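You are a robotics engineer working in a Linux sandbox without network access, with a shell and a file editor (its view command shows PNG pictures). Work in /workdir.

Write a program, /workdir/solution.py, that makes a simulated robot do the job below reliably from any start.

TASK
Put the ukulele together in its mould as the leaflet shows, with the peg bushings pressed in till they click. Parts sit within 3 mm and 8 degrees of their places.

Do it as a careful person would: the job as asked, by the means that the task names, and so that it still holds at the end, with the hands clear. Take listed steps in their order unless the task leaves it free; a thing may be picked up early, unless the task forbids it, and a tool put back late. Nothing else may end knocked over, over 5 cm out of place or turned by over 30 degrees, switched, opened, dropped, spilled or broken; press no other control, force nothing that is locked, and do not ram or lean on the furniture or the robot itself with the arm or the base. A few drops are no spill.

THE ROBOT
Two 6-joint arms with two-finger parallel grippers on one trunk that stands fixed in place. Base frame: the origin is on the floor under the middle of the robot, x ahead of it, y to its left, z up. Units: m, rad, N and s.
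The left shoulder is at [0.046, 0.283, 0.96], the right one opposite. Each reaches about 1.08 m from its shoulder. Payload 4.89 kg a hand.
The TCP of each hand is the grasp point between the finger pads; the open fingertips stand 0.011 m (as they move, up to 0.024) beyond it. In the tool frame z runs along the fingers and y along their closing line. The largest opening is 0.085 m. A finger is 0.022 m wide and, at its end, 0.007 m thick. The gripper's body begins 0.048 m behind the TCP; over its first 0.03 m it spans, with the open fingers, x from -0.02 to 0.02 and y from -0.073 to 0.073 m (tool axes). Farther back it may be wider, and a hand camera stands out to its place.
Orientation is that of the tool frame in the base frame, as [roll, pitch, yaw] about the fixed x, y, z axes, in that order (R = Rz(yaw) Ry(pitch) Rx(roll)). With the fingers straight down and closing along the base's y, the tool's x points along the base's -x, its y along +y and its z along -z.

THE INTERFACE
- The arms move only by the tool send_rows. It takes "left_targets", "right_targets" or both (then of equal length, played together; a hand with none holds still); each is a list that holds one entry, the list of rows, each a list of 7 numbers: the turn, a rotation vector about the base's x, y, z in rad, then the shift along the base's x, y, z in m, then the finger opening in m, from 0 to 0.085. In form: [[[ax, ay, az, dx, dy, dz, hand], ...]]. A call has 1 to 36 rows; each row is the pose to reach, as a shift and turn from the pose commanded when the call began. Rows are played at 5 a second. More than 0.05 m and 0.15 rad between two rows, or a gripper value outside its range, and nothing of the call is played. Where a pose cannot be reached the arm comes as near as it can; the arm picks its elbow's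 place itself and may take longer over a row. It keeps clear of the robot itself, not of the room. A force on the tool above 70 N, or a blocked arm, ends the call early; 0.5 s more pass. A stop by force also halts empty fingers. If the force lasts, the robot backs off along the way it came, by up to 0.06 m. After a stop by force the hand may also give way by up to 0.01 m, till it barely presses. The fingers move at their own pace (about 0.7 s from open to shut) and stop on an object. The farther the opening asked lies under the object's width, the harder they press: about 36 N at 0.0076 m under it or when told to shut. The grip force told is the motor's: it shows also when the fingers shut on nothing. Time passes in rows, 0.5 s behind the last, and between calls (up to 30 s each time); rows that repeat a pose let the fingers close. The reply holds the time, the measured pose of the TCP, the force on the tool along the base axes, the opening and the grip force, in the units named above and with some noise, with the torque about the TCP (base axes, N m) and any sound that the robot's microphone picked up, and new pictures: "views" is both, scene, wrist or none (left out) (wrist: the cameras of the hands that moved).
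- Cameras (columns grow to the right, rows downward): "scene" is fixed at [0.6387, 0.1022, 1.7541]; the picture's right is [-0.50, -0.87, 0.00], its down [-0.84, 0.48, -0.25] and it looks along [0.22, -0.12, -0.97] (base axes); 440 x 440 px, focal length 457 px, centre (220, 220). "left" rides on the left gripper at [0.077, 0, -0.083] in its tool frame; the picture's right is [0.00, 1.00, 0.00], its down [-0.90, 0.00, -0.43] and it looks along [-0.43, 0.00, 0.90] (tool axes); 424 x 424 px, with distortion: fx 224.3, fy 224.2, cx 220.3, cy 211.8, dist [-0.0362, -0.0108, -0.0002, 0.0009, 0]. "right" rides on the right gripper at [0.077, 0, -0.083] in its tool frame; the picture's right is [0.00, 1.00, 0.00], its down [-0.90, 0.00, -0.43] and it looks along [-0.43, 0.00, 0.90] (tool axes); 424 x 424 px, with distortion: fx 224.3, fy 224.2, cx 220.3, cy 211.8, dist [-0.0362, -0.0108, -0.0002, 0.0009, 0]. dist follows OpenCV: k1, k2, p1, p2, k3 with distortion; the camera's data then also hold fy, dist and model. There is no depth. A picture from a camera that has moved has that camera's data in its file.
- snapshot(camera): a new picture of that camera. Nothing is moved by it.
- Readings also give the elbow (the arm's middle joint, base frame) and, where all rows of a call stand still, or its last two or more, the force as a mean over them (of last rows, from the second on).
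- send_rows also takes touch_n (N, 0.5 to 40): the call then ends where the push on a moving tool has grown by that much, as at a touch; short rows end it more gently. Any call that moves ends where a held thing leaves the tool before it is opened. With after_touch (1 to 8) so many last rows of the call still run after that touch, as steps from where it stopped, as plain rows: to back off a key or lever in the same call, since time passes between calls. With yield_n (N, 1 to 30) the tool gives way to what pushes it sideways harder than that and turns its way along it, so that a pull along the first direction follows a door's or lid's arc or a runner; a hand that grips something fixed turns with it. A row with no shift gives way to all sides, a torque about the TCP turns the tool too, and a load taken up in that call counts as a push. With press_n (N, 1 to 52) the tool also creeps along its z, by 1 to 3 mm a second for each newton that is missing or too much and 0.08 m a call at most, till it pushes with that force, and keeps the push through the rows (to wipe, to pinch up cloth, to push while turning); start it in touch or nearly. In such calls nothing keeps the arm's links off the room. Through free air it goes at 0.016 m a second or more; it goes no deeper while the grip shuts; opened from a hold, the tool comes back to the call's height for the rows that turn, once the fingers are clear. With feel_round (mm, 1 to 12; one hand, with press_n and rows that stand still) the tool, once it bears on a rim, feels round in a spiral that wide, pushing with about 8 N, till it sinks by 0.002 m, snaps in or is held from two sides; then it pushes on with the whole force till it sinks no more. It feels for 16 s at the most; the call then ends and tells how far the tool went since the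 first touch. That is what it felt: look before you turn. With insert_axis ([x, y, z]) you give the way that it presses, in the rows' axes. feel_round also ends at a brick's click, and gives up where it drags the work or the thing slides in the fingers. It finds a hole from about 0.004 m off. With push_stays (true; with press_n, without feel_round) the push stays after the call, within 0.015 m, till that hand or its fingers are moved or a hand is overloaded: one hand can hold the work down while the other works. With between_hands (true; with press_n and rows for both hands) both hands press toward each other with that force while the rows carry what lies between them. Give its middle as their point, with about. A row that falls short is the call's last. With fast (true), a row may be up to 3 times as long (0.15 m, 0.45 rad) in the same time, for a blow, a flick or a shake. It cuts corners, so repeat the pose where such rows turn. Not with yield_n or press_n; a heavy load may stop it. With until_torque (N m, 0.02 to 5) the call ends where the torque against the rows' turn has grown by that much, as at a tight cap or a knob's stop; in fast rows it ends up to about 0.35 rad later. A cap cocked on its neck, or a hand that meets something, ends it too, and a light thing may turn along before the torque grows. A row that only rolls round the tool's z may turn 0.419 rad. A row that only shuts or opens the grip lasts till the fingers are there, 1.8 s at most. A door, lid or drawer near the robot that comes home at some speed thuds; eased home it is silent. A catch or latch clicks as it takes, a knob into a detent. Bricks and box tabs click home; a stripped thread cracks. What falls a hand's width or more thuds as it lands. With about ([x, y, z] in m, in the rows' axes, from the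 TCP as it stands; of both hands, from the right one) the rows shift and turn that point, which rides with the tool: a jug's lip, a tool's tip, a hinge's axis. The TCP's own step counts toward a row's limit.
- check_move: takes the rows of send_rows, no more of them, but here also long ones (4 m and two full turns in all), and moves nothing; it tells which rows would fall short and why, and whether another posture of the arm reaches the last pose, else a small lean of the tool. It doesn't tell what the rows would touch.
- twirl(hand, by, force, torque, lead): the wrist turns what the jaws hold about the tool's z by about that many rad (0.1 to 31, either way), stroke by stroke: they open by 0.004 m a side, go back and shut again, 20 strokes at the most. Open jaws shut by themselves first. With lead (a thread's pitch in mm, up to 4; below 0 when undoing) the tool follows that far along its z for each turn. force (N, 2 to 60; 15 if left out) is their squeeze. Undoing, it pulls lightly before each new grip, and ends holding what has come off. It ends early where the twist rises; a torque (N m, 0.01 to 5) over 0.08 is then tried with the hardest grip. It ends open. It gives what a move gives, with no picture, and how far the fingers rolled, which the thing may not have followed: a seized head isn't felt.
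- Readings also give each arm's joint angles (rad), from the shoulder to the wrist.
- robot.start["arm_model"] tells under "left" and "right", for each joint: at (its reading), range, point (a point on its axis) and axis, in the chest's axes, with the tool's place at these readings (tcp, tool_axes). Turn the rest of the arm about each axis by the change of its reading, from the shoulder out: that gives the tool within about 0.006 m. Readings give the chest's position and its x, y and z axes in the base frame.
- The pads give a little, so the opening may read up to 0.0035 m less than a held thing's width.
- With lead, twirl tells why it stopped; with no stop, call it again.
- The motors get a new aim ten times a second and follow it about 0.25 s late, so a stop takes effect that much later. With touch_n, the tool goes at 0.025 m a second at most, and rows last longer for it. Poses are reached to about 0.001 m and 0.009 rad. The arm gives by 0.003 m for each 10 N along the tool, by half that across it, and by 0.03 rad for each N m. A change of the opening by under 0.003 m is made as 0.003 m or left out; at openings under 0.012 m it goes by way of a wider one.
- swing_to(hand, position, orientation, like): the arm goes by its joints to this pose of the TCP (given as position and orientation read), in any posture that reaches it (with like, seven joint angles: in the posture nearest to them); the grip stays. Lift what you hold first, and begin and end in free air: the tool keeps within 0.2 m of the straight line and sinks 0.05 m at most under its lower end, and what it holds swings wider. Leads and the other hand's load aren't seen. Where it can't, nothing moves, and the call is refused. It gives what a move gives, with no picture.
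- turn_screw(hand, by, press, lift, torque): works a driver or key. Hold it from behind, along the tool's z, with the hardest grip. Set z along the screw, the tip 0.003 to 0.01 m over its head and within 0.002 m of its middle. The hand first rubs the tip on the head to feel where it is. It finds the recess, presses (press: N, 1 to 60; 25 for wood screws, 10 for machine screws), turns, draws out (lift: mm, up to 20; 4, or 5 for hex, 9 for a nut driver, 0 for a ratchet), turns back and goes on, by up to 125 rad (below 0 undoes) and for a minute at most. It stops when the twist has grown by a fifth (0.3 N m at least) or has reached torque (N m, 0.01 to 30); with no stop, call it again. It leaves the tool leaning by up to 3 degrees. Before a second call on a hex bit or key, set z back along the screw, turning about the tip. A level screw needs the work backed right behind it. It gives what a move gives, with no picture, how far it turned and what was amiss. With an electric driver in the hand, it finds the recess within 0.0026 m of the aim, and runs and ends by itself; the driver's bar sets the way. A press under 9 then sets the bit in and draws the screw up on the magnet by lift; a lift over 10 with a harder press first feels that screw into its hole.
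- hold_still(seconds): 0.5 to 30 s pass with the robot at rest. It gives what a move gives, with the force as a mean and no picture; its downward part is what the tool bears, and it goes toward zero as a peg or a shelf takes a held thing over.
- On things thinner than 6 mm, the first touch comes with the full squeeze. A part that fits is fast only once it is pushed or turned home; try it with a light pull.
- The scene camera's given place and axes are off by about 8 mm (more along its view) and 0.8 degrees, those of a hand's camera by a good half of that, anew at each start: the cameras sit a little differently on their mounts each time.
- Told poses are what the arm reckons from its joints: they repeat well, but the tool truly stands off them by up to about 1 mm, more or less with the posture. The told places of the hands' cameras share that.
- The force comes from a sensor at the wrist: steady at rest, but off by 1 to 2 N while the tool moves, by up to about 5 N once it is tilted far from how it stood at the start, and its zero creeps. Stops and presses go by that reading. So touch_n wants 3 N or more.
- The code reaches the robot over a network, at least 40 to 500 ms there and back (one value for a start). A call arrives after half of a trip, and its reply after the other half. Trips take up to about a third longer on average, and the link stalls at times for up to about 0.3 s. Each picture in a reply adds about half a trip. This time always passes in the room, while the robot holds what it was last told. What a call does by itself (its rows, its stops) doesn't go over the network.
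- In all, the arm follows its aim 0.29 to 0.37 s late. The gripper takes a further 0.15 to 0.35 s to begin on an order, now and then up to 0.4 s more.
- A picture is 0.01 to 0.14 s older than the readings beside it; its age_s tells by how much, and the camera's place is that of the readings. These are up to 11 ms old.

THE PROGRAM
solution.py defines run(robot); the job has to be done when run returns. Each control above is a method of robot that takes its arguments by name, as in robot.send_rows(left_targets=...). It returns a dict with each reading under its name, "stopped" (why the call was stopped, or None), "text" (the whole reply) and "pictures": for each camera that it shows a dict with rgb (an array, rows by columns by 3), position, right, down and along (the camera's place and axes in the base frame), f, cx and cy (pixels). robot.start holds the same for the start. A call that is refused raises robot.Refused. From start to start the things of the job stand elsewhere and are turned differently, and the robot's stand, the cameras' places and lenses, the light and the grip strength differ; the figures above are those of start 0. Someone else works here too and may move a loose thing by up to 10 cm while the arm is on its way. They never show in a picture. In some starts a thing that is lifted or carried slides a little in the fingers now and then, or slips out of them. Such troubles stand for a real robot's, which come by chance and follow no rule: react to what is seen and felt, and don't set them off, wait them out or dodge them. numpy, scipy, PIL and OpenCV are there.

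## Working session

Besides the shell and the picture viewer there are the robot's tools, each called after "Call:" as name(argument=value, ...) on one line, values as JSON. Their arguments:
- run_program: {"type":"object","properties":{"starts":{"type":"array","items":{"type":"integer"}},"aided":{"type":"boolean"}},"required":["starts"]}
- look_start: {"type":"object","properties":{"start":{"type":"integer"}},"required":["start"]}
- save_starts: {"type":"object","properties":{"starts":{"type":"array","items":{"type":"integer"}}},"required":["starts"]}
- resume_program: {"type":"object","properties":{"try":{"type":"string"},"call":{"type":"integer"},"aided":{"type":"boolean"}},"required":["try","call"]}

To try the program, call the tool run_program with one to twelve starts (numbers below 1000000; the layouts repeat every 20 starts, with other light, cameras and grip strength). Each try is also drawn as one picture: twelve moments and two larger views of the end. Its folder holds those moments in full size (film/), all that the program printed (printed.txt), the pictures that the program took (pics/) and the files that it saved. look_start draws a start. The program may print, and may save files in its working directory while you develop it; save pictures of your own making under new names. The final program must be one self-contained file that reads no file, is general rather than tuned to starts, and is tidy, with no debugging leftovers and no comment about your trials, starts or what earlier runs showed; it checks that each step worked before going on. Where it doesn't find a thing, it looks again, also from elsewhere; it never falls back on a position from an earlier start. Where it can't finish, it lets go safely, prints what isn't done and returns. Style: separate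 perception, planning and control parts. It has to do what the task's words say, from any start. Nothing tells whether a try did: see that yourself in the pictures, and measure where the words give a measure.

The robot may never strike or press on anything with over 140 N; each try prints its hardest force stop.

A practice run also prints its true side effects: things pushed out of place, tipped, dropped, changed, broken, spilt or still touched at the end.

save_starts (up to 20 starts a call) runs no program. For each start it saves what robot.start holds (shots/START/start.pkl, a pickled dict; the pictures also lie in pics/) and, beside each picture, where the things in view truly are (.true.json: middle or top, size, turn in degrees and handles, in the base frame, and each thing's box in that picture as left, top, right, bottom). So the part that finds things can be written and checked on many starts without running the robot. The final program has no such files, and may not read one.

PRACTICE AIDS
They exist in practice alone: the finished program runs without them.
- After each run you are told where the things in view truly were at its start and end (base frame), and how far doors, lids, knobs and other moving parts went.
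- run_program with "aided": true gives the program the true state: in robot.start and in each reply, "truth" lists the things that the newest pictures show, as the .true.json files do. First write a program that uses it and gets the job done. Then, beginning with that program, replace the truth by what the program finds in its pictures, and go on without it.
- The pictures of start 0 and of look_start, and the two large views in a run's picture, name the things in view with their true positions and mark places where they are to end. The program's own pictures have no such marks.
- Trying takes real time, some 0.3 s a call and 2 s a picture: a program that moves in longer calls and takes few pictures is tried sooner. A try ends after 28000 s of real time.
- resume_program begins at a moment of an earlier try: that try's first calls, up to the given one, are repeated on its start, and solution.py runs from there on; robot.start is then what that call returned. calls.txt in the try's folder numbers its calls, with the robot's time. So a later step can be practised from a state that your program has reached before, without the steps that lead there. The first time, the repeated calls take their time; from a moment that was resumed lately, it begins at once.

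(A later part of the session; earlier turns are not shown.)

```bash
cd /workdir; wc dev/src/*.py
```

```text
  104   340  2989 dev/src/a_base.py
  169   870  7021 dev/src/c_edges.py
   56   412  2405 dev/src/d_hand.py
  272  1809 13535 dev/src/e_kit.py
  158   923  7569 dev/src/f_picture.py
  124   794  6524 dev/src/g_search.py
  208  1249 10103 dev/src/h_bench.py
   98   585  4508 dev/src/m_kinematics.py
   54   295  2327 dev/src/n_relief.py
  185  1010  8181 dev/src/o_grips.py
   97   677  4802 dev/src/p_braces.py
  143   736  6897 dev/src/s_arm.py
  298  1348 13123 dev/src/t_job.py
 1966 11048 89984 total
```

```bash
cd /workdir/dev; cat src/t_job.py
```

```text
@dataclass
class Hold:
    """A part in a hand."""
    arm: Arm
    thing: Thing
    grip: Grip

    @property
    def pose(self):
        return self.arm.pose @ self.grip.tool.inv

    @property
    def load(self):
        return self.grip.tool.inv(part_cloud(self.thing.kind))


HOVER = 2.5
SURVEY = {"left": [(-280, -190), (-270, 10), (-125, 60), (30, 0), (-70, -200)],
          "right": [(190, -190), (175, 10), (55, -10), (50, -215)]}


class Job:
    """The assembly, step by step."""

    def __init__(self, robot):
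        self.robot = robot
        self.arms = {side: Arm(robot, side) for side in ("left", "right")}
        self.models = {side: arm.model for side, arm in self.arms.items()}
        self.bench = self.working = self.hold = None

    # ---- getting about

    def relief(self, floor=0.0):
        return Relief(self.bench.floor + floor, self.bench.pieces(without=self.hold and self.hold.thing))

    def airspace(self):
        """What a hand has to clear in passing; things that are not of the kit count as 6 cm high."""
        return self.relief(0.06)

    def hover(self, arm, pose):
        """Flies the empty hand to the pose, or as near to it as is clear and in reach."""
        arm.fly(arm.model.in_reach(clear_of(self.relief(), pose, arm.bulk(), 0.011)), self.airspace())

    def park(self, arm):
        spot_below = np.r_[arm.model.base[:2] + (0.55, 0), self.bench.floor + 0.04]
        arm.fly(vantage(arm.model, spot_below, 0.3), self.airspace())

    def use(self, side):
        """Clears the bench for this arm."""
        if self.working not in (None, side):
            self.park(self.arms[self.working])
        self.working = side
        return self.arms[side]

    def view(self, side, point, distance):
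        arm = self.use(side)
        self.hover(arm, vantage(arm.model, point, distance))
        return arm.look()

    def survey(self):
        """Finds the mould, calibrates both hand cameras on it, and finds the parts."""
        scene = self.robot.start["pictures"]["scene"]
        self.bench = Bench(find_mould(Picture(scene, told_pose(scene)))[0])
        pictures = []
        for side, arm in self.arms.items():
            views = [self.view(side, self.bench.mould(np.array([u, v, 25]) * MM), 0.23) for u, v in SURVEY[side]]
            arm.mount, mould, _ = calibrate(views, self.bench.mould)
            if not pictures:
                self.bench = Bench(mould)
            arm.correct(self.bench.mould.p - mould.p)
            for picture in views:
                picture.tool = picture.tool.shifted(arm.offset)
                picture.aim(arm.mount)
            pictures += views
        self.bench.take_stock(pictures)

    def look_for(self, kind, around):
        """Looks for a missing part, first around a point and then all over the bench."""
        side = "left" if around[1] > -0.08 else "right"
        self.arms[side].asked = WIDEST
        pictures = [self.view(side, around + Y * step, 0.2) for step in (0.04, -0.04)]
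        self.bench.take_stock(pictures, [kind], around)
        if self.bench.missing(kind):
            pictures += [self.view(side, self.bench.mould(np.array([u, v, 25]) * MM), 0.23) for u, v in SURVEY[side]]
            self.bench.take_stock(pictures, [kind])

    # ---- taking a part

    def look_closely(self, arm, thing, tool):
        """Measures a loose thing once more, from behind the pose that is to take it."""
        pictures = []
        if thing.kind.radius > 0.05:
            self.hover(arm, looking(thing.middle, 0.09 + thing.kind.radius, tool.R))
            pictures.append(arm.look())
        self.hover(arm, stepped_back(tool, 0.015))
        pose = relocate(thing, pictures + [arm.look()], self.bench)
        if pose is None:
            raise Lost(f"the {thing.kind.name} has moved")
        thing.pose = pose

    def draw_near(self, brace):
        """Draws a brace that lies too far off for a square grip to the free bench. Returns where to."""
        arm = self.use("left")
        arm.asked = 0.0
        if poses := plan_stroke(self.bench, arm.model, brace):
            self.look_closely(arm, brace, poses[0])
            poses = plan_stroke(self.bench, arm.model, brace)
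        if not poses:
            raise Trouble(f"the {brace.kind.name} is out of reach")
        arm.sidle(poses[0].shifted(Z * 5 * MM))
        if arm.feel(-Z * 8 * MM):
            arm.drag(poses, 5)
        arm.go(arm.aim.shifted(Z * 0.015))
        return poses[-min(25, len(poses))](FINGERTIP_EDGE)

    def pinch(self, arm, thing, grip):
        """Closes the fingers on the thing."""
        arm.fingers(0)
        if not grip.width - min(3.5 * MM, grip.width / 2) < arm.opening < grip.width + 2.5 * MM:
            raise Lost(f"the fingers missed the {thing.kind.name}")
        self.hold = Hold(arm, thing, Grip(grip.pinch, pinched(grip, thing.pose.inv @ arm.pose)))

    def take(self, arm, thing, grip):
        """Takes a loose thing from above."""
        arm.asked = grip.opening
        self.look_closely(arm, thing, thing.pose @ grip.tool)
        tool = thing.pose @ grip.tool
        arm.sidle(clear_of(self.relief(), tool, arm.bulk(), 5 * MM))
        if arm.feel(tool.p - arm.aim.p, force=4):
            if arm.pose.p[2] > tool.p[2] + 1.5 * MM:
                raise Lost(f"the fingers met something at the {thing.kind.name}")
            arm.go(arm.aim.shifted(Z * 0.7 * MM))
        elif thing.kind.pocket:
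            arm.settle(tool, grip.tool.inv(grip.point)[None], 0.25 * MM, along=tool.R[:, 1])
        self.pinch(arm, thing, grip)

    def hand_over(self, plan):
        """Passes the held part to the other hand."""
        giver, taker, thing = self.hold.arm, self.arms[plan.side], self.hold.thing
        aside = Y * (0.13 if plan.side == "left" else -0.13)
        giver.fly(plan.meeting @ self.hold.grip.tool, self.airspace(), self.hold.load, lift=0.014)
        taker.asked = plan.grip.opening + RELEASE_GAP
        taker.fly(backed(plan.meeting @ plan.grip.tool, 0.05).shifted(aside), self.airspace())
        self.sight()
        thing.pose = self.hold.pose
        tool = thing.pose @ plan.grip.tool
        taker.move(straight(taker.aim, backed(tool, 0.05), 0.03) + straight(backed(tool, 0.05), tool, 0.008))
        self.pinch(taker, thing, plan.grip)
        giver.fingers(giver.opening + 2 * RELEASE_GAP)
        away = backed(giver.aim, 0.05)
        giver.move(straight(giver.aim, away, 0.015) + straight(away, away.shifted(-aside), 0.03))
        self.use(plan.side)

    # ---- putting it in

    def sight(self):
        """Measures how the part sits in the fingers. Returns the picture, with the part hidden."""
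        arm, kind, grip = self.hold.arm, self.hold.thing.kind, self.hold.grip
        picture = arm.look()
        pose = measure_held(picture, kind, self.hold.pose, grip.point)
        if pose is None:
            raise Lost(f"the {kind.name} is not in the fingers")
        self.hold.grip = Grip(grip.pinch, pose.inv @ arm.pose)
        picture.hide(pose, kind.pieces)
        return picture

    def find_seat(self, pictures, step, host, place, thing):
        """The pose that a part should take, as these pictures have it; 'place' is that pose in its host."""
        point = host.pose(place.p)
        for picture in pictures:
            cover(picture, [other for other in self.bench.things if other not in (host, thing)], point[2] + step.sunk * MM)
        shape = step.landmarks or (host.kind.shape if host.kind is MOULD else host.kind.shape.on_any_ground)
        return measure_host(pictures, shape, host.pose, point) @ place

    def lower(self, step, seat, width):
        """Lowers the held part from over its seat. Returns whether it went in."""
        arm, tool = self.hold.arm, seat @ self.hold.grip.tool
        keys = self.hold.grip.tool.inv(np.c_[np.array(step.keys) * MM, np.zeros(len(step.keys))])

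        def passing(x, z):
            return tool.shifted((seat.R[:, 0] * x + Z * z) * MM)

        def is_in():
            return (self.hold.pose.p - seat.p)[2] < (step.early + 1.5) * MM

        over = passing(step.lead_in[0][0] if step.lead_in else 0, step.entry + HOVER)
        arm.sidle(over)
        arm.settle(over, keys, step.play * MM)
        for x, z in step.lead_in:
            if arm.feel(passing(x, z).p - over.p, force=3, pace=0.002):
                return False
            over = passing(x, z)
        depth = step.early if step.drops else -1.5
        arm.feel(Z * (tool.p[2] + depth * MM - over.p[2]), force=3 if step.drops else 4, pace=0.002)
        if not is_in() and step.nudge:
            arm.push(step.nudge, 8)
            if not is_in():
                arm.feel_round(width)
                arm.push(step.nudge, 5)
            arm.ease_off()
        return is_in()

    def insert(self, step, host, place):
        """Carries the held part over its seat and lowers it in. Returns the seat."""
        arm, thing, relief = self.hold.arm, self.hold.thing, self.relief()
        for attempt in range(3):
            pictures = []
            for back, aside in step.views:
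                view = stepped_back(host.pose @ place @ self.hold.grip.tool, (step.entry + HOVER) * MM, back * MM)
                view = view.shifted(view.R[:, 1] * -np.sign(view.R[0, 1]) * aside * MM)
                view = clear_of(relief, view, arm.bulk(self.hold.load), 5 * MM)
                if attempt or pictures:
                    arm.sidle(view)
                else:
                    arm.fly(view, self.airspace(), self.hold.load, lift=0.014)
                pictures.append(self.sight())
            seat = self.find_seat(pictures, step, host, place, thing)
            if self.lower(step, seat, 1 + attempt):
                return seat
        raise Trouble(f"the {thing.kind.name} does not go in")

    def release(self):
        arm = self.hold.arm
        arm.fingers(max(arm.opening + RELEASE_GAP, 0.012))
        self.hold = None

    def press_home(self, arm, seat):
        """Presses on a bushing's flange, a fingertip to each side of the post. Returns whether it clicked."""
        R = arm.aim.R
        edge = np.array([-np.sign(R[2, 0]) * FINGER_WIDTH / 2, 0, fingertip(0.0124)])
        over = Pose(seat(Z * 0.024) - R @ edge, R)
        arm.go(over)
        arm.fingers(0.0075)
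        arm.feel(-Z * 0.016)
        if seat.inv(arm.pose(edge))[2] > 0.0125:
            arm.feel_round(2)
        clicked = "snap" in arm.push(34, 9)
        arm.ease_off()
        arm.fingers(0.014)
        arm.go(over)
        return clicked

    def inspect(self, arm, step, host, place, thing):
        """Looks whether the part sits in its seat."""
        relief, kind = self.relief(), step.kind
        above = clear_of(relief, arm.aim, arm.bulk(), 0.012)
        if kind.radius > 0.05:
            view = looking(thing.middle, 0.08 + kind.radius, above.R)
        else:
            view = stepped_back(above, 0)
        view = arm.model.in_reach(clear_of(relief, view, arm.bulk(), 0.012))
        arm.move(straight(arm.aim, above, 0.015) + [above] + arm.model.route(above, view))
        picture = arm.look()
        around = picture.uncovered()
        around.clear[:] = picture.clear
        around.hide(thing.pose, kind.pieces)
        seat = self.find_seat([around], step, host, place, thing)
        cover(picture, [other for other in self.bench.things if other is not thing], seat(kind.corners)[:, 2].max())
        pose = measure_seated(picture, step, seat)
        if pose is None or np.linalg.norm(pose(kind.corners) - seat(kind.corners), axis=1).max() > 2.5 * MM:
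            raise Lost(f"the {kind.name} is not in its place")
        thing.pose = pose

    def fit(self, step, thing, host, plan):
        place = host.pose.inv @ plan.seat
        if plan.fetch:
            self.take(self.use(other_side(plan.side)), thing, plan.fetch)
            self.hand_over(plan)
        else:
            self.take(self.use(plan.side), thing, plan.grip)
        arm = self.hold.arm
        seat = self.insert(step, host, place)
        self.release()
        thing.pose, thing.seated = seat, True
        if step.kind is BUSHING and not self.press_home(arm, seat):
            raise Trouble("the bushing did not click")
        self.inspect(arm, step, host, place, thing)

    def do(self, step):
        host = self.bench.of_kind(step.host, True)[0]
        for _ in range(5):
            thing = self.bench.of_kind(step.kind, False)[0]
            around = thing.middle
            try:
                if plan := Planner(self.bench, self.models, thing, step, host.pose).plan():
                    return self.fit(step, thing, host, plan)
                if step.kind not in BRACES:
                    raise Trouble(f"there is no way to take the {step.kind.name}")
                around = self.draw_near(thing)
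            except Lost as trouble:
                print(trouble)
                if thing.seated or self.hold:
                    raise
            self.bench.things.remove(thing)
            self.look_for(step.kind, around)
        raise Trouble(f"the {step.kind.name} is not in")
```

```bash
cd /workdir/dev; cat src/p_braces.py src/s_arm.py
```

```text
# The braces lie too far off for a square grip, so they are first brought to the free bench beyond
# the mould's head. This is the place there for a brace's near end, in the mould's frame.
LANDING = Pose.level(np.array([-388, 5, 0]) * MM, np.pi / 2 + 24 * DEG)


@dataclass
class Ferry:
    """A slanted grip on a brace: where the tool takes it and where it sets it down."""
    tool: Pose
    opening: float
    landing: Pose


def plan_ferry(bench, model, brace):
    """The least slanted grip that has a bite on the brace, or None."""
    relief = Relief(bench.floor, bench.pieces(without=brace))
    frame, half = lying_frame(brace.kind, brace.pose)
    landed = bench.mould @ LANDING @ Pose(half * (0, -1, 1))
    best, lowest = None, np.inf
    for along in np.arange(half[1] - 0.009, 0, -0.008):
        for lean in np.arange(0, 41, 8) * DEG:
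            for roll in np.arange(0, 41, 1) * DEG:
                local, opening, bite = slanted(half, along, lean, roll, 0.0)
                if model.reaches(tool := frame @ local, tool.shifted(way_out(tool) * 0.02)):
                    break
            else:
                continue
            rise = 0.8 * MM - relief.clearance(tool(hand_cloud(round(opening / MM))[0]), 1)
            local, opening, bite = slanted(half, along, lean, roll, max(rise, 0.0))
            cost = roll / (20 * DEG) - min(bite / MM, 4.0) / 2
            tool, landing = frame @ local, landed @ Pose(R=turn(Y * roll / 2)) @ local
            if (bite > 1.2 * MM and cost < lowest and model.reaches(tool, landing.shifted(Z * 0.02))
                    and fits(tool, (opening,), relief, relief) and fits(landing.shifted(Z * 0.004), (opening,), relief, relief)):
                best, lowest = Ferry(tool, opening, landing), cost
    return best


def slanted(half, along, lean, roll, rise):
    """A rolled tool in a brace's lying frame, its opening, and how far the upper pad overlaps the brace."""
    gap, rolled = 1.8 * MM, turn(-Y * roll)
    R = rolled @ leaning(-np.pi / 2, lean)
    corner = np.array([-half[0] - gap, along, 2 * MM - half[2] + rise])
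    across, _, bite = (half - corner) @ rolled
    opening = max(across + gap, 0.0125)
    return Pose(corner - R @ [-FINGER_WIDTH / 2, -np.sign(R[0, 1]) * opening / 2, fingertip(opening)], R), opening, bite


def shove_ends(bench, frame, half):
    """Where the far end of a brace may be pushed to, best first: along the base board, then aslant."""
    tail, length = bench.mould.inv(frame(half * (0, -1, 1))), 2 * half[1]
    yaw = wrap(frame.yaw - bench.mould.yaw - np.pi / 2)
    for way in np.minimum([0.1, 0.06, 0.03], max(tail[0] - LANDING.p[0] - length, 0.02)):
        wanted = 4 * DEG if tail[0] - way - length > -0.32 else 24 * DEG
        growth = np.exp(way / length)
        best = (wanted - yaw * growth) * length / np.sqrt(growth)
        for aside in sorted(np.arange(-0.45 * way, 0.45 * way, 2 * MM), key=lambda aside: abs(aside - best))[:16]:
            yield bench.mould(tail + (-way, aside, 0))


def plan_shove(bench, model, brace):
    """Poses in which a corner of the shut fingers pushes a brace along from behind, or None."""
    relief, own = Relief(bench.floor, bench.pieces(without=brace)), Relief(bench.floor, brace.pieces)
    frame, half = lying_frame(brace.kind, brace.pose)
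    tail = frame(half * (0, -1, 1))
    for depth in (4 * MM, 2.5 * MM):
        for end in shove_ends(bench, frame, half):
            points = [pose.p for pose in straight(Pose(tail), Pose(end), 0.004)]
            if relief.clearance(np.array(points), int(half[0] / MM) + 1) < half[2]:
                continue
            for azimuth, spin in [(a * DEG, s * DEG) for s in (0, -20, -40) for a in (-30, -22, -38)]:
                poses = shoving(model, [tail] + points, azimuth, spin, depth)
                if not poses:
                    continue
                while own.clearance(poses[0](hand_cloud(0)[0]), 2) < 0:
                    poses[0] = poses[0].shifted(-frame.R[:, 1] * 0.5 * MM)
                if all(fits(pose, (0,), relief, relief, room=2) for pose in poses):
                    return poses
    return None


def shoving(model, points, azimuth, spin, depth):
    """Tool poses, as steep as the reach allows, whose lowest corner hangs a depth under each point."""
    corners = np.array([(-FINGER_WIDTH / 2, y, fingertip(0)) for y in (-0.007, 0.007)])
    poses, lean = [], 14 * DEG
    for point in points[::-1]:
        while lean < 55 * DEG:
            R = leaning(azimuth, lean) @ turn(Z * spin)
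            pose = Pose(point - R @ corners[np.argmax(corners @ R[1])] - R[:, 2] * depth / R[2, 2], R)
            if model.reaches(pose):
                break
            lean += DEG
        else:
            return None
        poses.insert(0, pose)
    return poses


# ======================================================================================
# Control
# ======================================================================================

class Trouble(Exception):
    """A step did not go as planned."""


class Lost(Trouble):
    """A part is not where it should be."""


class Arm:
    """One arm with its gripper and camera."""

    def __init__(self, robot, side):
        self.robot, self.side = robot, side
        self.offset = np.zeros(3)
        self.model = Kinematics(robot.start, side)
        self.read(robot.start)
        self.mount = self.told_mount = self.pose.inv @ told_pose(robot.start["pictures"][side])
        self.aim, self.asked = self.pose, min(self.opening, WIDEST)
        self.free_moves = 0
        self.dice = np.random.default_rng(0)

    def correct(self, offset):
        """Adds the offset to all readings, so that both arms agree on where things are."""
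        self.offset = self.offset + offset
        self.pose, self.aim = self.pose.shifted(offset), self.aim.shifted(offset)

    def read(self, reply):
        R = Rotation.from_euler("xyz", reply[f"{self.side}_orientation"]).as_matrix()
        self.pose = Pose(reply[f"{self.side}_position"] + self.offset, R)
        self.opening = reply[f"{self.side}_gripper_width"]
        self.force = np.array(reply[f"{self.side}_force"])
        self.reply = reply

    def play(self, poses, **options):
        """Sends the poses as rows. Returns why the arm stopped early, or None."""
        for first in range(0, len(poses), 36):
            part = poses[first:first + 36]
            rows = [[*map(float, turn_vector(pose.R @ self.aim.R.T)), *map(float, pose.p - self.aim.p),
                     float(self.asked)] for pose in part]
            self.read(self.robot.send_rows(**{f"{self.side}_targets": [rows]}, **options))
            stopped = self.reply["stopped"]
            if stopped and "row's line" in stopped:
                way = unit(part[-1].p - self.aim.p)
                self.aim = self.aim.shifted(way * (way @ (self.pose.p - self.aim.p)))
            else:
                self.aim = self.pose if stopped or "press_n" in options else part[-1]
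            if stopped or "press_n" in options:
                self.free_moves = 0
            if stopped and "left the tool" in stopped:
                raise Lost("the part slipped out of the fingers")
            if stopped:
                return stopped
        return None

    def move(self, poses, rest=1):
        """Moves through free air. Where the arm comes to rest shows what it truly aims at."""
        stopped = self.play(poses + poses[-1:] * rest)
        if stopped:
            raise Trouble(stopped)
        distance, angle = self.aim.apart(self.pose)
        self.free_moves = 1 if distance > 1.3 * MM or angle > 0.7 * DEG else min(self.free_moves + 1, 8)
        self.aim = self.aim.toward(self.pose, 1 / self.free_moves)

    def go(self, target, pace=0.03):
        self.move(straight(self.aim, target, pace))

    def sidle(self, target):
        """Goes to a pose near by: up, across and down."""
        level = max(self.aim.p[2], target.p[2])
        first, last = self.aim.at_height(level), target.at_height(level)
        rise = straight(self.aim, first, 0.008) + [first] if level > self.aim.p[2] + MM else []
        sink = [last] + straight(last, target, 0.012) if level > target.p[2] + 3 * MM else [target]
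        self.move(rise + straight(first, last, 0.02) + sink)

    def bulk(self, load=()):
        """Points on the hand, as wide as it is and as it will be, and on what it holds."""
        openings = {round(self.opening / MM), round(max(self.asked, self.opening * bool(len(load))) / MM)}
        return np.concatenate([*(part for opening in openings for part in hand_cloud(opening)),
                               np.reshape(load, (-1, 3))])

    def fly(self, target, relief, load=(), lift=0.0):
        """Goes to the target over everything, after a slow lift; 'load' is what the hand holds."""
        start = self.aim.shifted(Z * lift)
        self.move(straight(self.aim, start, 0.007) * (lift > 0) + safe_route(self.model, relief, start, target, self.bulk(load)))

    def settle(self, target, keys, play, along=None):
        """Brings the keys, points in the tool frame, within play of their places, seen from above.

        The motors stop anywhere within half a millimetre of their aim, so the arm steps aside
        and back till it stops well. With 'along', only the miss in that direction counts.
        """
        counted = np.diag([1.0, 1, 0]) if along is None else np.outer(along, along)
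        for attempt in range(8):
            misses = (self.pose(keys) - target(keys)) @ counted
            allowed = play * (1 + attempt / 8)
            if np.linalg.norm(misses, axis=1).max() < allowed:
                return
            if np.linalg.norm(misses - misses.mean(0), axis=1).max() > 0.55 * allowed:
                spin = -np.sign(self.model.posture(target)[5]) * self.dice.uniform(0.015, 0.03)
                self.move([Pose(target.p, turn(Z * spin) @ target.R), target], rest=0)
            else:
                aim = Pose(target(keys).mean(0) - self.pose.R @ keys.mean(0), self.aim.R)
                aside = heading(self.dice.uniform(0, 2 * np.pi)) if along is None else along * self.dice.choice((-1, 1))
                self.move([aim.shifted(aside * self.dice.uniform(1.5, 2.5) * MM), aim], rest=0)

    def feel(self, step, force=3.0, pace=0.004):
        """Moves by step till the tool meets something. Returns whether it did."""
        stopped = self.play(straight(self.aim, self.aim.shifted(step), pace), touch_n=force)
        if stopped and "as much as was asked" not in stopped:
            raise Trouble(stopped)
        return bool(stopped)

    def push(self, force, rows):
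        """Presses straight down for so many rows. Returns what was heard."""
        aim = self.aim
        self.play([aim] * rows, press_n=force, insert_axis=[0, 0, -1])
        self.aim = aim.at_height(self.pose.p[2])
        return self.reply.get("heard") or ""

    def ease_off(self):
        """Takes back a push, which leaves the arm aiming deeper than it stands."""
        self.push(1, 9)

    def feel_round(self, width_mm, force=8.0):
        """Searches for a hole from where the tool bears on its rim."""
        self.play([self.aim] * 2, press_n=force, feel_round=width_mm, insert_axis=[0, 0, -1])

    def fingers(self, opening):
        self.asked = float(np.clip(opening, 0, WIDEST))
        self.play([self.aim] * 2)

    def look(self):
        shot = self.robot.snapshot(camera=self.side)["pictures"][self.side]
        self.pose = told_pose(shot).shifted(self.offset) @ self.told_mount.inv
        picture = Picture(shot, None, self.pose, self.opening)
        picture.aim(self.mount)
        return picture
```

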